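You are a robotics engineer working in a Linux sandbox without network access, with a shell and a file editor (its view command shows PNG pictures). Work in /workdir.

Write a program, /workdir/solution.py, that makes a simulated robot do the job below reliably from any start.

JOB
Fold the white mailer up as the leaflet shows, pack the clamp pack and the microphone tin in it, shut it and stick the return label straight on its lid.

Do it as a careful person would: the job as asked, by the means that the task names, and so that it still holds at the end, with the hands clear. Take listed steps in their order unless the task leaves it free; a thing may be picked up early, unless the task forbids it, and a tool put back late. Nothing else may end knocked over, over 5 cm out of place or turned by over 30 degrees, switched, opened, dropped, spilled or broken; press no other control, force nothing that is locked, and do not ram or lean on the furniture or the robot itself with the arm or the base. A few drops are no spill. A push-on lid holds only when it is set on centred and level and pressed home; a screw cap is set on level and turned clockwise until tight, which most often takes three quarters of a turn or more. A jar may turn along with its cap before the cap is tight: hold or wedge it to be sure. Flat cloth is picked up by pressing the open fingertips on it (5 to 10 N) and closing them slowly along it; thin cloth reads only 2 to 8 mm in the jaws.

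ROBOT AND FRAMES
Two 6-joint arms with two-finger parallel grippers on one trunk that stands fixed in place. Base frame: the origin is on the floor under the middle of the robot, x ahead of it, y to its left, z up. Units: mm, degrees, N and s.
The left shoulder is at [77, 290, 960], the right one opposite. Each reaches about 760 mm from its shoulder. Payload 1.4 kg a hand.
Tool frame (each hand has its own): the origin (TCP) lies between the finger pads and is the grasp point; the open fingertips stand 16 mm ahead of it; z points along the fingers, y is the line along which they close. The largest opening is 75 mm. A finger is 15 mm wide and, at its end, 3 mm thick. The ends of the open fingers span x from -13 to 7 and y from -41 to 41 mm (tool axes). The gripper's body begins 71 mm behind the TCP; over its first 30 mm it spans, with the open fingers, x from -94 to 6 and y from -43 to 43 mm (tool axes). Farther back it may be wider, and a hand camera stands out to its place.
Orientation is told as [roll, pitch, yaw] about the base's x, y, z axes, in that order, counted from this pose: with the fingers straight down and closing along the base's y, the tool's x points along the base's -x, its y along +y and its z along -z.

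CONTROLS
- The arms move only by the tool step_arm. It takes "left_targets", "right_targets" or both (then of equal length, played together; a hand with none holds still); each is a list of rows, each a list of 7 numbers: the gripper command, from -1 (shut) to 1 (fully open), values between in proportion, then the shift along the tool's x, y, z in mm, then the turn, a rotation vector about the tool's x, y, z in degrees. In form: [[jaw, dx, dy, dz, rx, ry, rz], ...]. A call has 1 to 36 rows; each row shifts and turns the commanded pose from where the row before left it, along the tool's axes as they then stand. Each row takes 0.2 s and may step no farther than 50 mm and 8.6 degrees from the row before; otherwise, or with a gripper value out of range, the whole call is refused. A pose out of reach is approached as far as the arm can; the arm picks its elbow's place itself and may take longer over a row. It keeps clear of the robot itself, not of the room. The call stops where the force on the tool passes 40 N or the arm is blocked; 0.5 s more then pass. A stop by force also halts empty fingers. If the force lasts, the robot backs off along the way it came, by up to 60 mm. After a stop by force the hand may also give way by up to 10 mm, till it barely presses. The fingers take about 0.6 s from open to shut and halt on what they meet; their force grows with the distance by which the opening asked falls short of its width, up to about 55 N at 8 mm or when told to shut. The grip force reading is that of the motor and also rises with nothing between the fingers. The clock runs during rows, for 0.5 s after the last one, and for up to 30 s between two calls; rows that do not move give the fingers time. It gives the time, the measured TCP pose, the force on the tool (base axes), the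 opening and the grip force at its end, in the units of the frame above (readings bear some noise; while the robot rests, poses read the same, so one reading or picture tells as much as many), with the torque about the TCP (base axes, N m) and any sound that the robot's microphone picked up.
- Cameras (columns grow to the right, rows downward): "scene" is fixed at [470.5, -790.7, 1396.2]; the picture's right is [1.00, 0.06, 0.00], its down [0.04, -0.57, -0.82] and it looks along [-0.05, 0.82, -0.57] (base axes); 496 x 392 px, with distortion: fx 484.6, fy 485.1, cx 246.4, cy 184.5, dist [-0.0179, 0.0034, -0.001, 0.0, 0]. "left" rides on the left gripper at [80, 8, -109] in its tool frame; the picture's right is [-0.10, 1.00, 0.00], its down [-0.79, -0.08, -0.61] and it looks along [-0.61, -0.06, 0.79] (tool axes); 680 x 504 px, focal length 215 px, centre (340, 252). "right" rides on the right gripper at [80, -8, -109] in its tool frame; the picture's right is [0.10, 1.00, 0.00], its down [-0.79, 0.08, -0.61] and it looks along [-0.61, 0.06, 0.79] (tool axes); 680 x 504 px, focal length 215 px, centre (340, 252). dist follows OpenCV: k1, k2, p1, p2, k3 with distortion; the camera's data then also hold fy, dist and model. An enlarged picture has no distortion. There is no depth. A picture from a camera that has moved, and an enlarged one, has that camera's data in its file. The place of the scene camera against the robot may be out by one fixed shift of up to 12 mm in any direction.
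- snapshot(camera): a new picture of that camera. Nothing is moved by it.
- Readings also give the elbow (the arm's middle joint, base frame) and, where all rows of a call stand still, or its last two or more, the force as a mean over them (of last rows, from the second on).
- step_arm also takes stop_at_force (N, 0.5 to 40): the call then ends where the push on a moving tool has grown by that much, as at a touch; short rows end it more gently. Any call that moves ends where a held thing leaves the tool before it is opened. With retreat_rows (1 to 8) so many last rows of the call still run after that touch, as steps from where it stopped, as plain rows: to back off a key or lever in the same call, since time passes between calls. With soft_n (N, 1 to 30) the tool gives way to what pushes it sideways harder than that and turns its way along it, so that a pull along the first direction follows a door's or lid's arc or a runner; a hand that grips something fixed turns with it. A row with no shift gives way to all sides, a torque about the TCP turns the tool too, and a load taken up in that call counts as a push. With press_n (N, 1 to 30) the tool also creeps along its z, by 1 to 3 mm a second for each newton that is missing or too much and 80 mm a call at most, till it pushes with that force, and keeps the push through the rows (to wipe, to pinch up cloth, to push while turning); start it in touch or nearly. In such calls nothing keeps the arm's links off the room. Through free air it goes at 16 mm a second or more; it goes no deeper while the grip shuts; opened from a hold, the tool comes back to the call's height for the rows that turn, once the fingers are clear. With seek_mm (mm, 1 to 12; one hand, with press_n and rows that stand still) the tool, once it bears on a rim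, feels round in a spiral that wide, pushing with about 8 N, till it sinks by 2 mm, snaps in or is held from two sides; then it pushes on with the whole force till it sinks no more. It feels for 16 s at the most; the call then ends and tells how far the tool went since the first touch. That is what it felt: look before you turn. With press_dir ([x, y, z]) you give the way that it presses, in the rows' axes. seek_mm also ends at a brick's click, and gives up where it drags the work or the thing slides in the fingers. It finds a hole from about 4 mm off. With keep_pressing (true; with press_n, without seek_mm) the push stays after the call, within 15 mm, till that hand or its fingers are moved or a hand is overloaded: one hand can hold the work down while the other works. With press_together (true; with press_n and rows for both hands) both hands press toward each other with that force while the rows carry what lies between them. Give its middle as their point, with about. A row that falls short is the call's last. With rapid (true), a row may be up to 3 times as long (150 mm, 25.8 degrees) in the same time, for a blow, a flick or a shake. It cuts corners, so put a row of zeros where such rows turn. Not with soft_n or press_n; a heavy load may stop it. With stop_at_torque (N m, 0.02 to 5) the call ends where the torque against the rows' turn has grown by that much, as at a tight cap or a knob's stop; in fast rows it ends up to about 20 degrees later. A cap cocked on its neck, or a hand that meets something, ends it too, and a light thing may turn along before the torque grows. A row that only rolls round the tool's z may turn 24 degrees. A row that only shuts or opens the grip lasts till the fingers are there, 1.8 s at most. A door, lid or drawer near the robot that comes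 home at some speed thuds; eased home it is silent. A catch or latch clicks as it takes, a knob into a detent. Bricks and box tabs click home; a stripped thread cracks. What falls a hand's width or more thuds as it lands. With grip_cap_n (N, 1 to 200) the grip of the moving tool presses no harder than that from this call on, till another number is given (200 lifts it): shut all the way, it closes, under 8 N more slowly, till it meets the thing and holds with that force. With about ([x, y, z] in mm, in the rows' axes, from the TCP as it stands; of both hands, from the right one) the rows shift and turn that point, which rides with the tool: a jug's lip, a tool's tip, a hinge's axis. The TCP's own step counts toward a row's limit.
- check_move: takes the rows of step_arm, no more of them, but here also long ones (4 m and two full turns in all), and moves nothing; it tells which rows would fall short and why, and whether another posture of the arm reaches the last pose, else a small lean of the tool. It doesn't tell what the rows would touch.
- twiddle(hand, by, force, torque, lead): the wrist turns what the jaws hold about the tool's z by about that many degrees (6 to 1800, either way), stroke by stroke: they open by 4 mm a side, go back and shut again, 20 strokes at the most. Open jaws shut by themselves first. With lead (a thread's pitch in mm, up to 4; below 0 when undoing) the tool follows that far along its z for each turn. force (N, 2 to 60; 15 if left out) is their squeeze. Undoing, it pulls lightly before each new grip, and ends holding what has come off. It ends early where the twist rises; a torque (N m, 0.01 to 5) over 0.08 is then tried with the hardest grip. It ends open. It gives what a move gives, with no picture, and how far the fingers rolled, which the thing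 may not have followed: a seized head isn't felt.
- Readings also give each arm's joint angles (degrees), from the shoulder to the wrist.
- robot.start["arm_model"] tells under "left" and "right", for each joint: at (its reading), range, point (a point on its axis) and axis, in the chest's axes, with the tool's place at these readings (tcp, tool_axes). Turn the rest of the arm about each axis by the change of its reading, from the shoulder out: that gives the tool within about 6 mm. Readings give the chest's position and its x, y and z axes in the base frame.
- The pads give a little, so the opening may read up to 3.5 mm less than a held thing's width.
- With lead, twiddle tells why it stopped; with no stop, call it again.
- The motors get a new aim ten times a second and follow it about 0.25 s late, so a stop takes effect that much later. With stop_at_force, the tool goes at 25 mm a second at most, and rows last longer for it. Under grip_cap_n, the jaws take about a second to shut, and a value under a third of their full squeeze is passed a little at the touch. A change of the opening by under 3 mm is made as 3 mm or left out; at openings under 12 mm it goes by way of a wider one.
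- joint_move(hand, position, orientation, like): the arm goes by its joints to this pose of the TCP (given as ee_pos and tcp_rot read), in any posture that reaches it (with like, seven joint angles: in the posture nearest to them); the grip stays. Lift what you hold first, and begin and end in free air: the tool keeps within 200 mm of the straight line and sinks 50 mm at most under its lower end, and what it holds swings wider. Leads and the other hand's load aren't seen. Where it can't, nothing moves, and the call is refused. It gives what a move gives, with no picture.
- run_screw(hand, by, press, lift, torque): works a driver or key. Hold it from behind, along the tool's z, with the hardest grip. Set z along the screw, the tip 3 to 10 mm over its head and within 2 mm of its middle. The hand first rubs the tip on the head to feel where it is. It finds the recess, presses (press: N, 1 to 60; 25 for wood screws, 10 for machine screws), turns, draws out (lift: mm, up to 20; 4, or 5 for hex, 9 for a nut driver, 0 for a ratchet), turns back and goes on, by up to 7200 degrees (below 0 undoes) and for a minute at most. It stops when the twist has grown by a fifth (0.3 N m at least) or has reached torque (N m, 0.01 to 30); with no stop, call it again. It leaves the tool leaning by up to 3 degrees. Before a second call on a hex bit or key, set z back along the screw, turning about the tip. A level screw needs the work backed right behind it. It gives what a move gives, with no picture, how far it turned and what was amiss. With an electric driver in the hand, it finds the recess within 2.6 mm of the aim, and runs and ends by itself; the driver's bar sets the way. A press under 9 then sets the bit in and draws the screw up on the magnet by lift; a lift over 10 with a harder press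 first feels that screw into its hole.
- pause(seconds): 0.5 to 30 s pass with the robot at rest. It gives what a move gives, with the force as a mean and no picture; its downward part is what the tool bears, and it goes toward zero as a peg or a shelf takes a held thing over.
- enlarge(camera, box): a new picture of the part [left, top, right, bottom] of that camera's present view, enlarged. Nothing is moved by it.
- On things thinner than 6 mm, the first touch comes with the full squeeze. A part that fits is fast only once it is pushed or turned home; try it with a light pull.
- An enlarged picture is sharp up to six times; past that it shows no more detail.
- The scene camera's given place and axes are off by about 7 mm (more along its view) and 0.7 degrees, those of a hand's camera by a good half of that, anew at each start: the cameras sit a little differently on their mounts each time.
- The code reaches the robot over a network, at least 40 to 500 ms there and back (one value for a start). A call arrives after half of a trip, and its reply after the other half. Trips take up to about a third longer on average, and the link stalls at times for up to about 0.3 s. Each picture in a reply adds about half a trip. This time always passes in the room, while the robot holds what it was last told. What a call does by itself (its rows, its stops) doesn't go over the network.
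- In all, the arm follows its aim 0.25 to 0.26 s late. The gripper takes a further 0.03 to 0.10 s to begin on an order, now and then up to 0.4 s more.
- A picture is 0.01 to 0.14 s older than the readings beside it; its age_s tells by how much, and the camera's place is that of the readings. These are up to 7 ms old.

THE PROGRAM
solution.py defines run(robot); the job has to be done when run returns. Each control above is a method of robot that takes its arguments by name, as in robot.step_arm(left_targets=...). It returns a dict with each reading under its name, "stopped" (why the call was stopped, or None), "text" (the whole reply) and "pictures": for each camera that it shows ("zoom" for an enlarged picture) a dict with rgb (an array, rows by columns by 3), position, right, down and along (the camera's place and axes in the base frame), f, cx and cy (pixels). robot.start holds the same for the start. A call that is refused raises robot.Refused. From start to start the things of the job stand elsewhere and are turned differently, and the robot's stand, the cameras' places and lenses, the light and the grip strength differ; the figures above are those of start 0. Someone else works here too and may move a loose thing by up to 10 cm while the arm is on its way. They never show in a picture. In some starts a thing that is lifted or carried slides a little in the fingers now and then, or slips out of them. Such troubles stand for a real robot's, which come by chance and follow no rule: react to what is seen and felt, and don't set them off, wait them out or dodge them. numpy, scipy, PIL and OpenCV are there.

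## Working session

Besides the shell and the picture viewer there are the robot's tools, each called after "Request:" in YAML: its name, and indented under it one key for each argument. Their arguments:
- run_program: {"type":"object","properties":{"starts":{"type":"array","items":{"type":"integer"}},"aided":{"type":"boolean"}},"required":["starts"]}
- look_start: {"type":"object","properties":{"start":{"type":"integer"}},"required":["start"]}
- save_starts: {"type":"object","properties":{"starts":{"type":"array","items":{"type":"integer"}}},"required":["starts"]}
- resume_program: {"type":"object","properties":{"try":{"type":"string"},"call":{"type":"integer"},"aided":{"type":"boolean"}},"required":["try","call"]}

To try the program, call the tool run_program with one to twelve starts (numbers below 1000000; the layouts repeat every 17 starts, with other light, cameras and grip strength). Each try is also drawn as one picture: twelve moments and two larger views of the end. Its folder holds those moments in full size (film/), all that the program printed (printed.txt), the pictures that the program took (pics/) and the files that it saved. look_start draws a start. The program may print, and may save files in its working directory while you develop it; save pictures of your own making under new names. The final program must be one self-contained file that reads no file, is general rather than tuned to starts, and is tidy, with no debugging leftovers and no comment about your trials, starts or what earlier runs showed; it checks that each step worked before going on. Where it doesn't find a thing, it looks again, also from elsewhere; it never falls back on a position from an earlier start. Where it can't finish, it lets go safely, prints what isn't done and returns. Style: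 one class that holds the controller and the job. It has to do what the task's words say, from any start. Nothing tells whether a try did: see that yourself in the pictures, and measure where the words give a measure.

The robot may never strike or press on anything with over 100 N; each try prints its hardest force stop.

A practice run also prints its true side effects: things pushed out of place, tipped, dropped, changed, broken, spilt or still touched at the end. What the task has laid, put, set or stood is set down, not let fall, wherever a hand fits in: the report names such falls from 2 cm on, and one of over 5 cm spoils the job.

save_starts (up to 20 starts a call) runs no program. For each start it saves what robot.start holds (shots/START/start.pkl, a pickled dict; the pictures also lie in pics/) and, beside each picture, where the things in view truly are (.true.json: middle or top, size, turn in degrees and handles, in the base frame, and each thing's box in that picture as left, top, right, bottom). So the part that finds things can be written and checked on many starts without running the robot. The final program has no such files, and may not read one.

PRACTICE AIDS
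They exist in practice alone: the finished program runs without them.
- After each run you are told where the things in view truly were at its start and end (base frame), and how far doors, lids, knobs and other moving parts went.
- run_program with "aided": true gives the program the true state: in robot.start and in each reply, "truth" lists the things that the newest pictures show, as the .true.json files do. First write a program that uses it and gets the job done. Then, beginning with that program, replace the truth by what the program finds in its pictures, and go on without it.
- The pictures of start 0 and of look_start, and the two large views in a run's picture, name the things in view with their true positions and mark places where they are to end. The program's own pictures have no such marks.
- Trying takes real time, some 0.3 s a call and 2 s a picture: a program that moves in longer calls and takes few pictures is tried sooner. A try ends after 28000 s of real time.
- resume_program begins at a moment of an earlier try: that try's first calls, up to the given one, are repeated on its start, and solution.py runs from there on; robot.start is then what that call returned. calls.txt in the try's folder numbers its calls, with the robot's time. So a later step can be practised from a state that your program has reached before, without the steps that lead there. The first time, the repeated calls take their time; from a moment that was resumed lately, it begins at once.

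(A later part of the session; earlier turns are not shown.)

```bash
cd /workdir && ls && wc -l dev/*.py solution.py
```

```text
dev
dev083
dev084
dry.py
ed.py
hist.py
hs.py
jd.py
lg.py
mk.py
out.sh
pics
runs
shots
show.py
solution.py
start0
sumr.py
tmp
tr.py
     2 dev/all.py
    76 dev/base.py
    17 dev/common.py
   492 dev/core.py
    96 dev/devtools.py
    15 dev/e1.py
    21 dev/e10.py
    33 dev/e11.py
    36 dev/e12.py
    19 dev/e13.py
    11 dev/e14.py
    23 dev/e15.py
     7 dev/e16.py
    22 dev/e17.py
    10 dev/e18.py
    36 dev/e19.py
    27 dev/e2.py
    11 dev/e20.py
    17 dev/e21.py
    26 dev/e22.py
     4 dev/e23.py
     7 dev/e24.py
    12 dev/e25.py
    12 dev/e26.py
    11 dev/e27.py
     5 dev/e28.py
     6 dev/e29.py
    29 dev/e3.py
     6 dev/e30.py
    20 dev/e31.py
     9 dev/e32.py
    17 dev/e33.py
    13 dev/e34.py
    19 dev/e35.py
    18 dev/e36.py
    11 dev/e37.py
     9 dev/e38.py
     8 dev/e39.py
    12 dev/e4.py
     3 dev/e40.py
    11 dev/e41.py
    19 dev/e42.py
    19 dev/e43.py
     3 dev/e44.py
     5 dev/e44d.py
    20 dev/e5.py
    33 dev/e6.py
    17 dev/e7.py
    20 dev/e8.py
    20 dev/e9.py
   195 dev/fit.py
    68 dev/flat.py
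   428 dev/fold.py
   402 dev/fold_076.py
   402 dev/fold_078.py
   399 dev/fold_firm.py
   256 dev/fold_q.py
   273 dev/fold_q5.py
   228 dev/fold_w.py
   405 dev/job.py
    44 dev/kin.py
   125 dev/plan.py
    82 dev/see.py
    65 dev/things.py
  1768 solution.py
  6535 total
```

```bash
cd /workdir && cat dev/core.py
```

```text
import re
from contextlib import suppress
from functools import partial
from itertools import islice, product

import numpy as np
import cv2
from scipy.ndimage import distance_transform_edt
from scipy.optimize import least_squares
from scipy.spatial.transform import Rotation

HANDS = ('left', 'right')
SIDE = {'left': 1, 'right': -1}
OTHER = {'left': 'right', 'right': 'left'}
JOINTS = [0, 1, 3, 4, 5, 6]
DOWN = np.diag([-1.0, 1.0, -1.0])
TIP = np.array([1.0, 0.0, 16.0])
STIFFNESS = np.array([80.0, 80.0, 80.0, 10.0, 10.0, 10.0])
TABLE = 740.0
CARD = 3.0
OPEN = 75.0
LID_TOP = 58.0
THING_TOP = 760.5
LABEL_TOP = 815.5
PACKING_LEAN = 29.0
TUCK_JAW = 68.0
HALF_OUTLINE = [(260.3, 0), (260.3, 46), (258.8, 53.5), (254, 61.2), (246.5, 66.1), (239, 67.6), (210, 67.6), (209.5, 73.1),
                (202.5, 73.2), (185.5, 120.4), (154.2, 120.4), (141.4, 112.6), (130.8, 104.6), (122.1, 96.1), (116, 87.3),
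                (113, 80.2), (107, 81.3), (105.6, 102.7), (91.3, 127.6), (59.2, 127.7), (55, 123.6), (53.3, 123.6), (53.3, 141.4),
                (49.1, 141.8), (45.9, 202.5), (10.3, 202.5), (7.8, 205.6), (-7.8, 205.6), (-10.3, 202.5), (-45.9, 202.5),
                (-49.1, 141.8), (-53.3, 141.4), (-53.3, 123.6), (-55, 123.6), (-59.2, 127.7), (-91.3, 127.6), (-105.6, 102.7),
                (-107, 81.3), (-109, 80.8), (-109, 11), (-103.4, 9.4), (-99.4, 5.4), (-98, 0)]
OUTLINE = np.array(HALF_OUTLINE + [(u, -v) for u, v in HALF_OUTLINE[-2:0:-1]])

UP = np.array([0.0, 0.0, 1.0])
CELL = 3.0
MAP = np.stack(np.meshgrid(np.arange(60, 820, CELL), np.arange(-570, 571, CELL), TABLE, indexing='ij'), -1)[:, :, 0]

# The panels of the blank, lying flat: u runs from the front wall to the lid and v to the left.
# name: (the panel that it hangs on, a point of its crease, the way it extends from there, its outline)
PANELS = {
    'base': (None, (0, 0), (0, 0), [(51.4, 83.3), (-51.4, 83.3), (-51.4, -83.3), (51.4, -83.3)]),
    'front': ('base', (-51.4, 0), (-1, 0), [(-51.4, 80.8), (-109, 80.8), (-109, -80.8), (-51.4, -80.8)]),
    'back': ('base', (51.4, 0), (1, 0), [(108.6, 80.8), (51.4, 80.8), (51.4, -80.8), (108.6, -80.8)]),
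    'lid': ('back', (108.6, 0), (1, 0), [(208.5, 73.1), (108.6, 73.1), (108.6, -73.1), (208.5, -73.1)]),
    'flap': ('lid', (208.5, 0), (1, 0), [(260.3, 46), (254, 61.2), (239, 67.6), (208.5, 67.6), (208.5, -67.6), (239, -67.6),
                                         (254, -61.2), (260.3, -46)])}
for hand, side in SIDE.items():
    for name, parent, crease, outline in (
            ('front ear', 'front', 80, [(-55, 80), (-55, 124), (-59.2, 127.7), (-91.3, 127.6), (-105.6, 102.7), (-107, 80)]),
            ('back ear', 'back', 80, [(107, 80), (105.6, 102.7), (91.3, 127.6), (59.2, 127.7), (55, 124), (55, 80)]),
            ('outer', 'base', 83.3, [(53.3, 83.3), (53.3, 140.3), (-53.3, 140.3), (-53.3, 83.3)]),
            ('top', hand + ' outer', 140.3, [(49.1, 140.3), (49.1, 147.1), (-49.1, 147.1), (-49.1, 140.3)]),
            ('inner', hand + ' top', 147.1, [(49, 147.1), (45.9, 202.5), (-45.9, 202.5), (-49, 147.1)]),
            ('wing', 'lid', 71.7, [(203, 71.7), (185.5, 120.4), (154.2, 120.4), (130.8, 104.6), (116, 87.3), (110, 71.7)])):
        PANELS[hand + ' ' + name] = (parent, (0, side * crease), (0, side), [(u, side * v) for u, v in outline][::side])

# name: (its outline from above, the weights of red, green and blue that bring it out)
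RECTANGLE = np.array([(1, 1), (-1, 1), (-1, -1), (1, -1)]) / 2
THINGS = {'clamp pack': (RECTANGLE * (56, 40), (1.6, 0, -1.6)),
          'microphone tin': (24 * np.array([(np.cos(a), np.sin(a)) for a in np.radians(range(0, 360, 10))]), (-5, 3, 2)),
          'return label': (RECTANGLE * (85, 60), (0, 0, 1.1))}


def turn(x=0.0, y=0.0, z=0.0):
    """The rotation matrix of a rotation vector in degrees."""
    return Rotation.from_rotvec([x, y, z], degrees=True).as_matrix()


def turn_of(R):
    """The rotation vector, in degrees, of a rotation matrix."""
    return Rotation.from_matrix(R).as_rotvec(degrees=True)


def unit(v):
    return np.asarray(v, float) / np.linalg.norm(v)


class MailerJob:
    def __init__(self, robot):
        self.robot = robot
        self.state = robot.start
        self.arm = {h: self.read_arm(h) for h in HANDS}
        self.offset = {h: np.zeros(6) for h in HANDS}
        self.command = {h: self.reading(h) for h in HANDS}
        self.goal = {h: self.full(self.tip(h)) for h in HANDS}
        self.jaw = {h: self.state[h + '_grip_width'] for h in HANDS}
        self.given_mount = {}
        for h in HANDS:
            p, R = self.reading(h)
            cp, cR = self.given_camera(self.state['pictures'][h])
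            self.given_mount[h] = (R.T @ (cp - p), R.T @ cR)
        self.mount = dict(self.given_mount)
        self.white, self.lens = {}, {}
        for camera, picture in self.state['pictures'].items():
            rgb = cv2.blur(picture['rgb'], (3, 3))
            self.white[camera] = np.median(rgb[rgb[..., 2] >= np.percentile(rgb[..., 2], 97)], axis=0).astype(np.float32)
            self.lens[camera] = dict(zip('pR', self.given_camera(picture)), size=np.array(rgb.shape[1::-1]),
                                     **{key: picture[key] for key in ('f', 'cx', 'cy')})
        self.box_p, self.box_R = np.zeros(3), np.eye(3)
        self.angle = dict.fromkeys(PANELS, 0.0)
        self.rim = self.blank_edges()
        self.carries = np.array([[self.hangs_on(b, a) for b in PANELS] for a in PANELS])
        self.grips = {}
        self.clicks = 0
        self.adrift = set()
        self.views = []
        self.room = None

    def call(self, control, **arguments):
        try:
            reply = getattr(self.robot, control)(**arguments)
        except self.robot.Refused as refusal:
            raise RuntimeError(str(refusal))
        self.clicks += 'click' in reply['text']
        return reply

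    # ---------------------------------------------------------------- kinematics

    def read_arm(self, hand):
        model = self.state['arm_model'][hand]
        chest = np.array(self.state['chest position'])
        axis = np.array([unit(a) for a in np.array(model['axis'])[JOINTS]])
        low, high = np.array(model['range'])[JOINTS].T
        return dict(at=np.array(model['at'])[JOINTS], low=low, high=high, axis=axis,
                    point=np.array(model['point'])[JOINTS] + chest,
                    cross=np.array([np.cross(np.eye(3), a) for a in axis]), tcp=np.array(model['tcp']) + chest,
                    tool=Rotation.from_matrix(np.array(model['tool_axes']).T).as_matrix())

    def chain(self, hand, q):
        """The TCP's pose and the joints' points and axes at these joint angles."""
        arm = self.arm[hand]
        R, t = np.eye(3), np.zeros(3)
        points, axes = [], []
        for K, a, p, d in zip(arm['cross'], arm['axis'], arm['point'], np.radians(q - arm['at'])):
            points.append(R @ p + t)
            axes.append(R @ a)
            M = np.eye(3) + np.sin(d) * K + (1 - np.cos(d)) * K @ K
            t = t + R @ (p - M @ p)
            R = R @ M
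        return R @ arm['tcp'] + t, R @ arm['tool'], np.array(points), np.array(axes)

    def solve(self, hand, p, R, q):
        """Joint angles near q for a TCP pose, and by how many mm the pose is missed."""
        arm = self.arm[hand]
        for _ in range(60):
            pq, Rq, points, axes = self.chain(hand, q)
            e = np.r_[p - pq, 150 * np.radians(turn_of(R @ Rq.T))]
            miss = np.linalg.norm(e)
            if miss < 0.05:
                break
            J = np.hstack([np.cross(axes, pq - points), 150 * axes]).T
            dq = np.degrees(J.T @ np.linalg.solve(J @ J.T + (20 + miss) * np.eye(6), e))
            new = np.clip(q + dq * min(1, 25 / np.abs(dq).max()), arm['low'], arm['high'])
            if np.abs(new - q).max() < 0.005:
                break
            q = new
        return q, miss

    def margin(self, hand, q):
        return min((q - self.arm[hand]['low']).min(), (self.arm[hand]['high'] - q).min())

    def joints(self, hand):
        return np.array(self.state[hand + '_joint angles'])[JOINTS]

    def reading(self, hand):
        R = Rotation.from_euler('xyz', self.state[hand + '_tcp_rot'], degrees=True).as_matrix() @ DOWN
        return np.array(self.state[hand + '_ee_pos']), R

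    def corrected(self, hand, p, R, q, offset):
        """The true TCP pose that belongs to a pose and joint angles as they are read."""
        p0, R0 = self.chain(hand, q)[:2]
        p1, R1 = self.chain(hand, q + offset)[:2]
        return p + p1 - p0, R1 @ R0.T @ R

    def tip(self, hand):
        """The true pose of the point between the fingertips."""
        p, R = self.corrected(hand, *self.reading(hand), self.joints(hand), self.offset[hand])
        return p + R @ TIP, R

    # ---------------------------------------------------------------- motion

    def track(self, hand, poses, step, swing):
        """The TCP commands, row by row, that take the fingertips through these true poses, or None.

        A pose is a place and an orientation; the force and torque that the tips are to exert and the opening may follow.
        """
        p0, R0, W0 = self.goal[hand]
        jaw0 = self.jaw[hand]
        q = self.joints(hand) + self.offset[hand]
        out = []
        for pose in poses:
            p1, R1, W1 = self.full(pose)
            jaw1 = pose[3] if len(pose) > 3 else jaw0
            w = turn_of(R0.T @ R1)
            rows = np.linalg.norm(w) / swing + np.linalg.norm(W1 - W0) / 5
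            n = max(1, int(np.ceil(max(rows, np.linalg.norm(p1 - p0) / step))))
            for s in np.arange(1, n + 1) / n:
                p, R, W = p0 + s * (p1 - p0), R0 @ turn(*(s * w)), W0 + s * (W1 - W0)
                q, miss = self.solve(hand, p - R @ TIP, R, q)
                points, axes = self.chain(hand, q)[2:]
                torques = np.cross(axes, (p - points) / 1000) @ W[:3] + axes @ W[3:]
                aim = q - self.offset[hand] + np.degrees(torques / STIFFNESS)
                if miss > 1.0 or self.margin(hand, aim) < 1.0:
                    return None
                out.append((*self.chain(hand, aim)[:2], jaw0 + s * (jaw1 - jaw0)))
            p0, R0, W0, jaw0 = p1, R1, W1, jaw1
        return out

    @staticmethod
    def full(pose):
        load = pose[2] if len(pose) > 2 else []
        return np.array(pose[0], float), pose[1], np.r_[load, np.zeros(6 - len(load))]

    def rows(self, aims, longest=1):
        """The rows that take the hands' commands through a list of aims, and for each row the aim that it leads to."""
        rows, index, command = {h: [] for h in aims[0]}, [], dict(self.command)
        for k, aim in enumerate(aims):
            steps = {h: (p - command[h][0], turn_of(command[h][1].T @ R)) for h, (p, R, _) in aim.items()}
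            parts = 1 + int(max(max(np.linalg.norm(d) / 48, np.linalg.norm(w) / 8.5) for d, w in steps.values()) / longest)
            for h, (d, w) in steps.items():
                for i in range(parts):
                    R = command[h][1] @ turn(*(w * i / parts))
                    row = np.r_[np.clip(aim[h][2] / 37.5 - 1, -1, 1), R.T @ d / parts, w / parts]
                    rows[h].append([round(float(x), 5) for x in row])
                command[h] = aim[h][:2]
            index += [k] * parts
        return rows, index

    def hindrance(self, hand, poses):
        """What keeps the hand from going through these poses; empty if nothing does."""
        aims = self.track(hand, poses, 40, 8)
        if aims is None:
            return 'out of reach'
        rows = self.rows([{hand: aim} for aim in aims[::-1 - len(aims) // 36][::-1]], longest=100)[0]
        text = self.call('check_move', **{hand + '_targets': rows[hand]})['text']
        return text if 'short' in text else ''

    def reaches(self, hand, poses):
        return not self.hindrance(hand, poses)

    def off_body(self, hand, poses):
        """These poses, with the hand leaning away from the robot by as much as keeps it off the robot's body."""
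        if any(min(p[0], p[0] - 130 * R[0, 2]) < 265 and p[2] < TABLE + 200 for p, R, *_ in poses):
            for lean in range(0, 19, 3):
                leaning = [(p, turn(y=lean) @ R, *more) for p, R, *more in poses]
                hindrance = self.hindrance(hand, leaning)
                if hindrance == 'out of reach':
                    break
                if 'body' not in hindrance:
                    if lean: self.log('   dodge', hand, lean)  # dev
                    return leaning
        return poses

    def move(self, left=None, right=None, jaw=None, step=30.0, swing=7.0, rest=0, **options):
        """Take the fingertips of one hand or both through lists of true poses; raises RuntimeError if they are stopped."""
        self.jaw.update(jaw or {})
        paths = {h: self.off_body(h, poses) for h, poses in zip(HANDS, (left, right)) if poses is not None}
        tracks = {h: self.track(h, poses, step, swing) for h, poses in paths.items()}
        if any(t is None for t in tracks.values()):
            raise RuntimeError('a pose is out of reach')
        still = {h: (*self.command[h], self.jaw[h]) for h in HANDS}
        aims = [{h: t[min(k, len(t) - 1)] if t else still[h] for h, t in tracks.items()}
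                for k in range(max(map(len, tracks.values())) + rest)]
        goals = {**self.goal, **{h: self.full(path[-1]) for h, path in paths.items() if path}}
        while aims:
            rows, index = self.rows(aims)
            done = index[36] if len(index) > 36 else len(aims)
            self.state = self.call('step_arm', **{h + '_targets': r[:np.searchsorted(index, done)] for h, r in rows.items()}, **options)
            stop = self.state['stopped'] or ''.join(re.findall('.*out of reach.*', self.state['text']))
            if not stop:
                for h, (p, R, width) in aims[done - 1].items():
                    self.command[h], self.jaw[h] = (p, R), width
                aims = aims[done:]
                continue
            row = re.search(r'row (\d+)', stop)
            done = index[min(int(row.group(1)), len(index)) - 1] if row else 0
            short = re.search(r'short by ([\d.]+) mm and ([\d.]+) degrees', stop)
            near = not self.state['stopped'] and short and float(short.group(1)) < 12 and float(short.group(2)) < 7
            for h in HANDS if self.state['stopped'] else rows:
                self.command[h], self.goal[h] = aims[done][h][:2] if near else self.reading(h), self.full(self.tip(h))
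                self.jaw[h] = aims[done].get(h, still[h])[2]
                self.adrift.add(h)
            if not near and 'left the tool' not in stop:
                raise RuntimeError(stop)
            aims = [{**still, **aim} for aim in aims[done + bool(near):]]
        self.goal = goals

    def anchor(self, hand):
        """After a stop the commanded pose is known only roughly; in free air, set it outright."""
        if hand in self.adrift:
            p, R = self.command[hand]
            with suppress(RuntimeError):
                self.state = self.call('joint_move', hand=hand, position=p.tolist(), like=list(self.state[hand + '_joint angles']),
                                       orientation=Rotation.from_matrix(R @ DOWN).as_euler('xyz', degrees=True).tolist())
                self.adrift.discard(hand)

    def go(self, hand, *poses, jaw=None, **options):
        self.move(**{hand: list(poses)}, jaw=None if jaw is None else {hand: jaw}, **options)

    def settle(self, hand, p, R, within=1.0, tries=3):
        """Bring the fingertips to a pose, making up for the joints' friction."""
        for _ in range(tries):
            error = p - self.tip(hand)[0]
            if np.linalg.norm(error) < within:
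                break
            self.go(hand, (self.goal[hand][0] + error, R, self.goal[hand][2]), rest=1)

    def guide(self, hand, poses):
        """Go from pose to pose, aiming beyond each by as much as the fingertips trailed at the last."""
        for p, *rest in poses:
            lag = np.clip(self.goal[hand][0] - self.tip(hand)[0], -18, 18)
            self.go(hand, (p + lag, *rest), step=7, rest=1)

    def touch(self, hand, p, R, load):
        """The end of a path that comes gently onto a surface at p and then leans on it with this load."""
        load = self.full((p, R, load))[2]
        way = unit(load[:3])
        return ([(p - d * way, R) for d in (14, 9, 6, 4, 2, 0)] + [(p, R, load * f / np.linalg.norm(load[:3])) for f in (1, 2, 3, 3)]
                + [(p, R, load)])

    def width(self, hand):
        return self.state[hand + '_grip_width']

    def at(self, u, v, z):
        """The place in the room of a point in the mailer's frame, z above the table."""
        return self.box_p + self.box_R @ np.array([u, v, z], float)

    def local(self, p):
        return self.box_R.T @ (p - self.box_p)

    # ---------------------------------------------------------------- cameras

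    @staticmethod
    def given_camera(picture):
        axes = np.c_[picture['right'], picture['down'], picture['along']]
        return np.array(picture['position']), Rotation.from_matrix(axes).as_matrix()

    def camera(self, hand):
        p, R = self.tip(hand)
        return p + R @ (self.mount[hand][0] - TIP), R @ self.mount[hand][1]

    def look(self, camera, box=None):
        """A new picture, with the camera's pose as well as it is known."""
        if box is None:
            reply = self.call('snapshot', camera=camera)
        else:
            reply = self.call('enlarge', camera=camera, box=[int(round(b)) for b in box])
        picture = dict(next(iter(reply['pictures'].values())), camera=camera)
        picture['p'], picture['R'] = self.given_camera(picture)
        if camera != 'scene':
            picture['p'], picture['R'] = self.camera(camera)
        self.on_look(camera, picture, reply)
        return picture

    @staticmethod
    def project(picture, points):
        X = (np.asarray(points, float) - picture['p']) @ picture['R']
        return np.array([picture['cx'], picture['cy']]) + picture['f'] * X[..., :2] / np.maximum(X[..., 2:], 1.0)

    @staticmethod
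    def sample(image, uv):
        uv = (uv - 0.5).astype(np.float32)
        return cv2.remap(image, uv[..., 0], uv[..., 1], cv2.INTER_LINEAR, borderMode=cv2.BORDER_CONSTANT,
                         borderValue=(np.nan,) * 4)

    @staticmethod
    def rim_points(outline, step=6.0):
        """Points along a closed outline, with their outward normals."""
        points, normals = [], []
        for a, b in zip(outline, np.roll(outline, -1, 0)):
            length = np.linalg.norm(b - a)
            if length >= 7:
                t = (b - a) / length
                n = max(1, int((length - 4) / step))
                for s in (np.arange(n) + 0.5) / n * (length - 4) + 2:
                    points.append(a + t * s)
                    normals.append([t[1], -t[0]])
        return np.array(points), np.array(normals)

    def fit_blank(self, picture, reaches=(30, 20, 12, 6, 4, 3, 3)):
        """The pose of the flat blank in the camera's axes, from its outline, and the number of points that fit."""
        R, t = picture['R'].T @ self.box_R, picture['R'].T @ (self.box_p - picture['p'])
        rgb = cv2.GaussianBlur(picture['rgb'].astype(np.float32), (0, 0), 0.7)
        rim, normal = self.rim_points(OUTLINE)
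        outward = np.c_[normal, np.zeros(len(rim))]
        f, centre = picture['f'], np.array([picture['cx'], picture['cy']])

        def pixel(X):
            return centre + f * X[:, :2] / np.maximum(X[:, 2:], 1.0)

        for reach in reaches:
            facing = (((-R.T @ t)[:2] - rim) * normal).sum(1) > 0
            P = np.c_[rim, np.where(facing, 0.0, CARD)]
            X = P @ R.T + t
            uv = pixel(X)
            n = (pixel(X + np.cross([0, 0, 1], outward) @ R.T) - uv) @ np.array([[0, -1], [1, 0]])
            n *= (np.sign(((pixel(X + outward @ R.T) - uv) * n).sum(1)) / (np.linalg.norm(n, axis=1) + 1e-9))[:, None]
            s = np.arange(-reach - 3, reach + 3.01, 0.5)
            strip = self.sample(rgb, uv[:, None] + s[None, :, None] * n[:, None])
            red, blue = strip[..., 0], strip[..., 2]
            fall = np.nan_to_num(blue[:, 4:-8] - blue[:, 8:-4])
            inside, outside = blue[:, :-12], blue[:, 12:]
            valid = (outside < 0.5 * inside) & (outside < 0.62 * red[:, 12:]) & (inside > 0.55 * red[:, :-12]) & (inside > 50)
            k = (fall * valid * np.exp(-0.5 * (s[6:-6] / reach) ** 2)).argmax(1)
            i = np.arange(len(k))
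            good = (fall[i, k] * valid[i, k] > 15) & (X[:, 2] > 20) & (k > 0) & (k < fall.shape[1] - 1)
            if good.sum() < 20:
                return R, t, 0
            k = np.clip(k, 1, fall.shape[1] - 2)
            a, b, c = fall[i, k - 1], fall[i, k], fall[i, k + 1]
            shift = s[6:-6][k] + 0.5 * np.clip(0.5 * (a - c) / np.minimum(a - 2 * b + c, -1e-3), -1, 1)
            seen, n, P = (uv + n * shift[:, None])[good], n[good], P[good]
            for _ in range(6):
                X = P @ R.T + t
                r = ((seen - pixel(X)) * n).sum(1)
                g = f * np.c_[n / X[:, 2:], -(n * X[:, :2]).sum(1) / X[:, 2] ** 2]
                J = np.c_[np.cross(X, g), g]
                w = 1 / (1 + (r / max(0.5, reach / 6)) ** 2)
                dx = np.linalg.solve(J.T @ (J * w[:, None]) + np.diag([1e3] * 3 + [1e-2] * 3), J.T @ (w * r))
                M = Rotation.from_rotvec(dx[:3]).as_matrix()
                R, t = M @ R, M @ t + dx[3:]
        return R, t, int((np.abs(r) < 1).sum())

    # ---------------------------------------------------------------- calibration

    def stance(self, hand, p, lean=0.0, side=0.0, roll=0.0):
        """An orientation whose fingers lean away from the shoulder by `lean` and point to the left by `side`."""
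        away = p - self.arm[hand]['point'][0]
        return turn(z=np.degrees(np.arctan2(away[1], away[0]))) @ turn(side, -lean) @ turn(z=roll) @ DOWN

    def park(self, hand):
        return np.array([250.0, 330.0 * SIDE[hand], 985.0]), DOWN

    def view_blank(self):
        """Views of the flat blank in many postures: the picture, the readings and the blank's pose in the camera's axes."""
        views = []
        middle = np.clip(self.box_p, [320, -40, TABLE], [440, 40, TABLE])
        for h, s in SIDE.items():
            for u, v, z, lean, side, roll in ((-20, 90, 130, 5, 0, 20), (10, 20, 120, 25, -15, -70), (0, 40, 90, 15, 20, -85),
                                              (0, 90, 100, 0, 0, 0), (30, 30, 130, 30, 0, 10), (30, 20, 90, 20, -15, 75),
                                              (20, 70, 110, 10, 15, 85), (0, 20, 80, 15, 0, 30)):
                p = middle + [u, s * v, z]
                poses = ((p, self.stance(h, p, lean + more, s * side, s * roll)) for more in (0, 8, 16))
                pose = next((pose for pose in poses if self.reaches(h, [pose])), None)
                if pose:
                    self.go(h, pose, jaw=0, rest=1)
                    picture = self.look(h)
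                    R, t, n = self.fit_blank(picture)
                    if n > 60:
                        views.append((picture, *self.reading(h), self.joints(h), R, t))
            self.go(h, self.park(h), step=40)
        return views

    def calibrate(self):
        """Find the joints' offsets, the hand cameras' mounts and the blank's pose from views of the blank, and map the table."""
        def errors(x, batches):
            out = [x[:24] * np.tile([1.5] * 3 + [0.6] * 3 + [0.2] * 3 + [1.5] * 3, 2), 0.02 * x[24:]]
            for h, y in zip(HANDS, (x[:12], x[12:24])):
                self.offset[h] = y[:6] + [0, 0, 0.7, -1.6, 0, 0]
                self.mount[h] = (self.given_mount[h][0] + y[6:9], turn(*y[9:]) @ self.given_mount[h][1])
            for (box_p, box_R, views), y in zip(batches, x[24:].reshape(-1, 3)):
                self.box_p, self.box_R = box_p + [y[0], y[1], 0], turn(z=y[2]) @ box_R
                for picture, p, R, q, R_seen, t_seen in views:
                    h = picture['camera']
                    p, R = self.corrected(h, p, R, q, self.offset[h])
                    M = self.box_R @ R_seen.T @ (R @ self.mount[h][1]).T
                    out.append(np.r_[self.box_p - M @ R @ (self.mount[h][0] + self.mount[h][1] @ t_seen) - p, 3 * turn_of(M)])
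                    picture['R'] = self.box_R @ R_seen.T
                    picture['p'] = self.box_p - picture['R'] @ t_seen
            return np.concatenate(out)

        known = dict(self.offset), dict(self.mount)
        views = self.view_blank()
        batches = self.views + [(self.box_p, self.box_R, views)]
        fit = least_squares(errors, np.zeros(24 + 3 * len(batches)), loss='soft_l1', f_scale=2.0, args=(batches,))
        misses = np.linalg.norm(errors(fit.x, batches)[len(fit.x):].reshape(-1, 6), axis=1)[-len(views):]
        self.log('calibrated on %d views to' % len(views), np.sort(misses)[-4:], fit.x[:24])
        fitting = [view for view, miss in zip(views, misses) if miss < 5]
        if min(sum(view[0]['camera'] == h for view in fitting) for h in HANDS) < 5:
            self.offset, self.mount = known
            raise RuntimeError('the views of the blank do not agree')
        self.views.append((*batches[-1][:2], fitting))
        for h in HANDS:
            self.goal[h] = self.full(self.tip(h))
        self.survey([view[0] for view in fitting] + [self.look(h) for h in HANDS])

    def facing(self, fingers, camera):
        """The orientation with the fingers along one direction and the camera toward another (mailer's axes)."""
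        z = unit(fingers)
        x = unit(camera - (camera @ z) * z)
        return self.box_R @ np.c_[x, np.cross(z, x), z]
```

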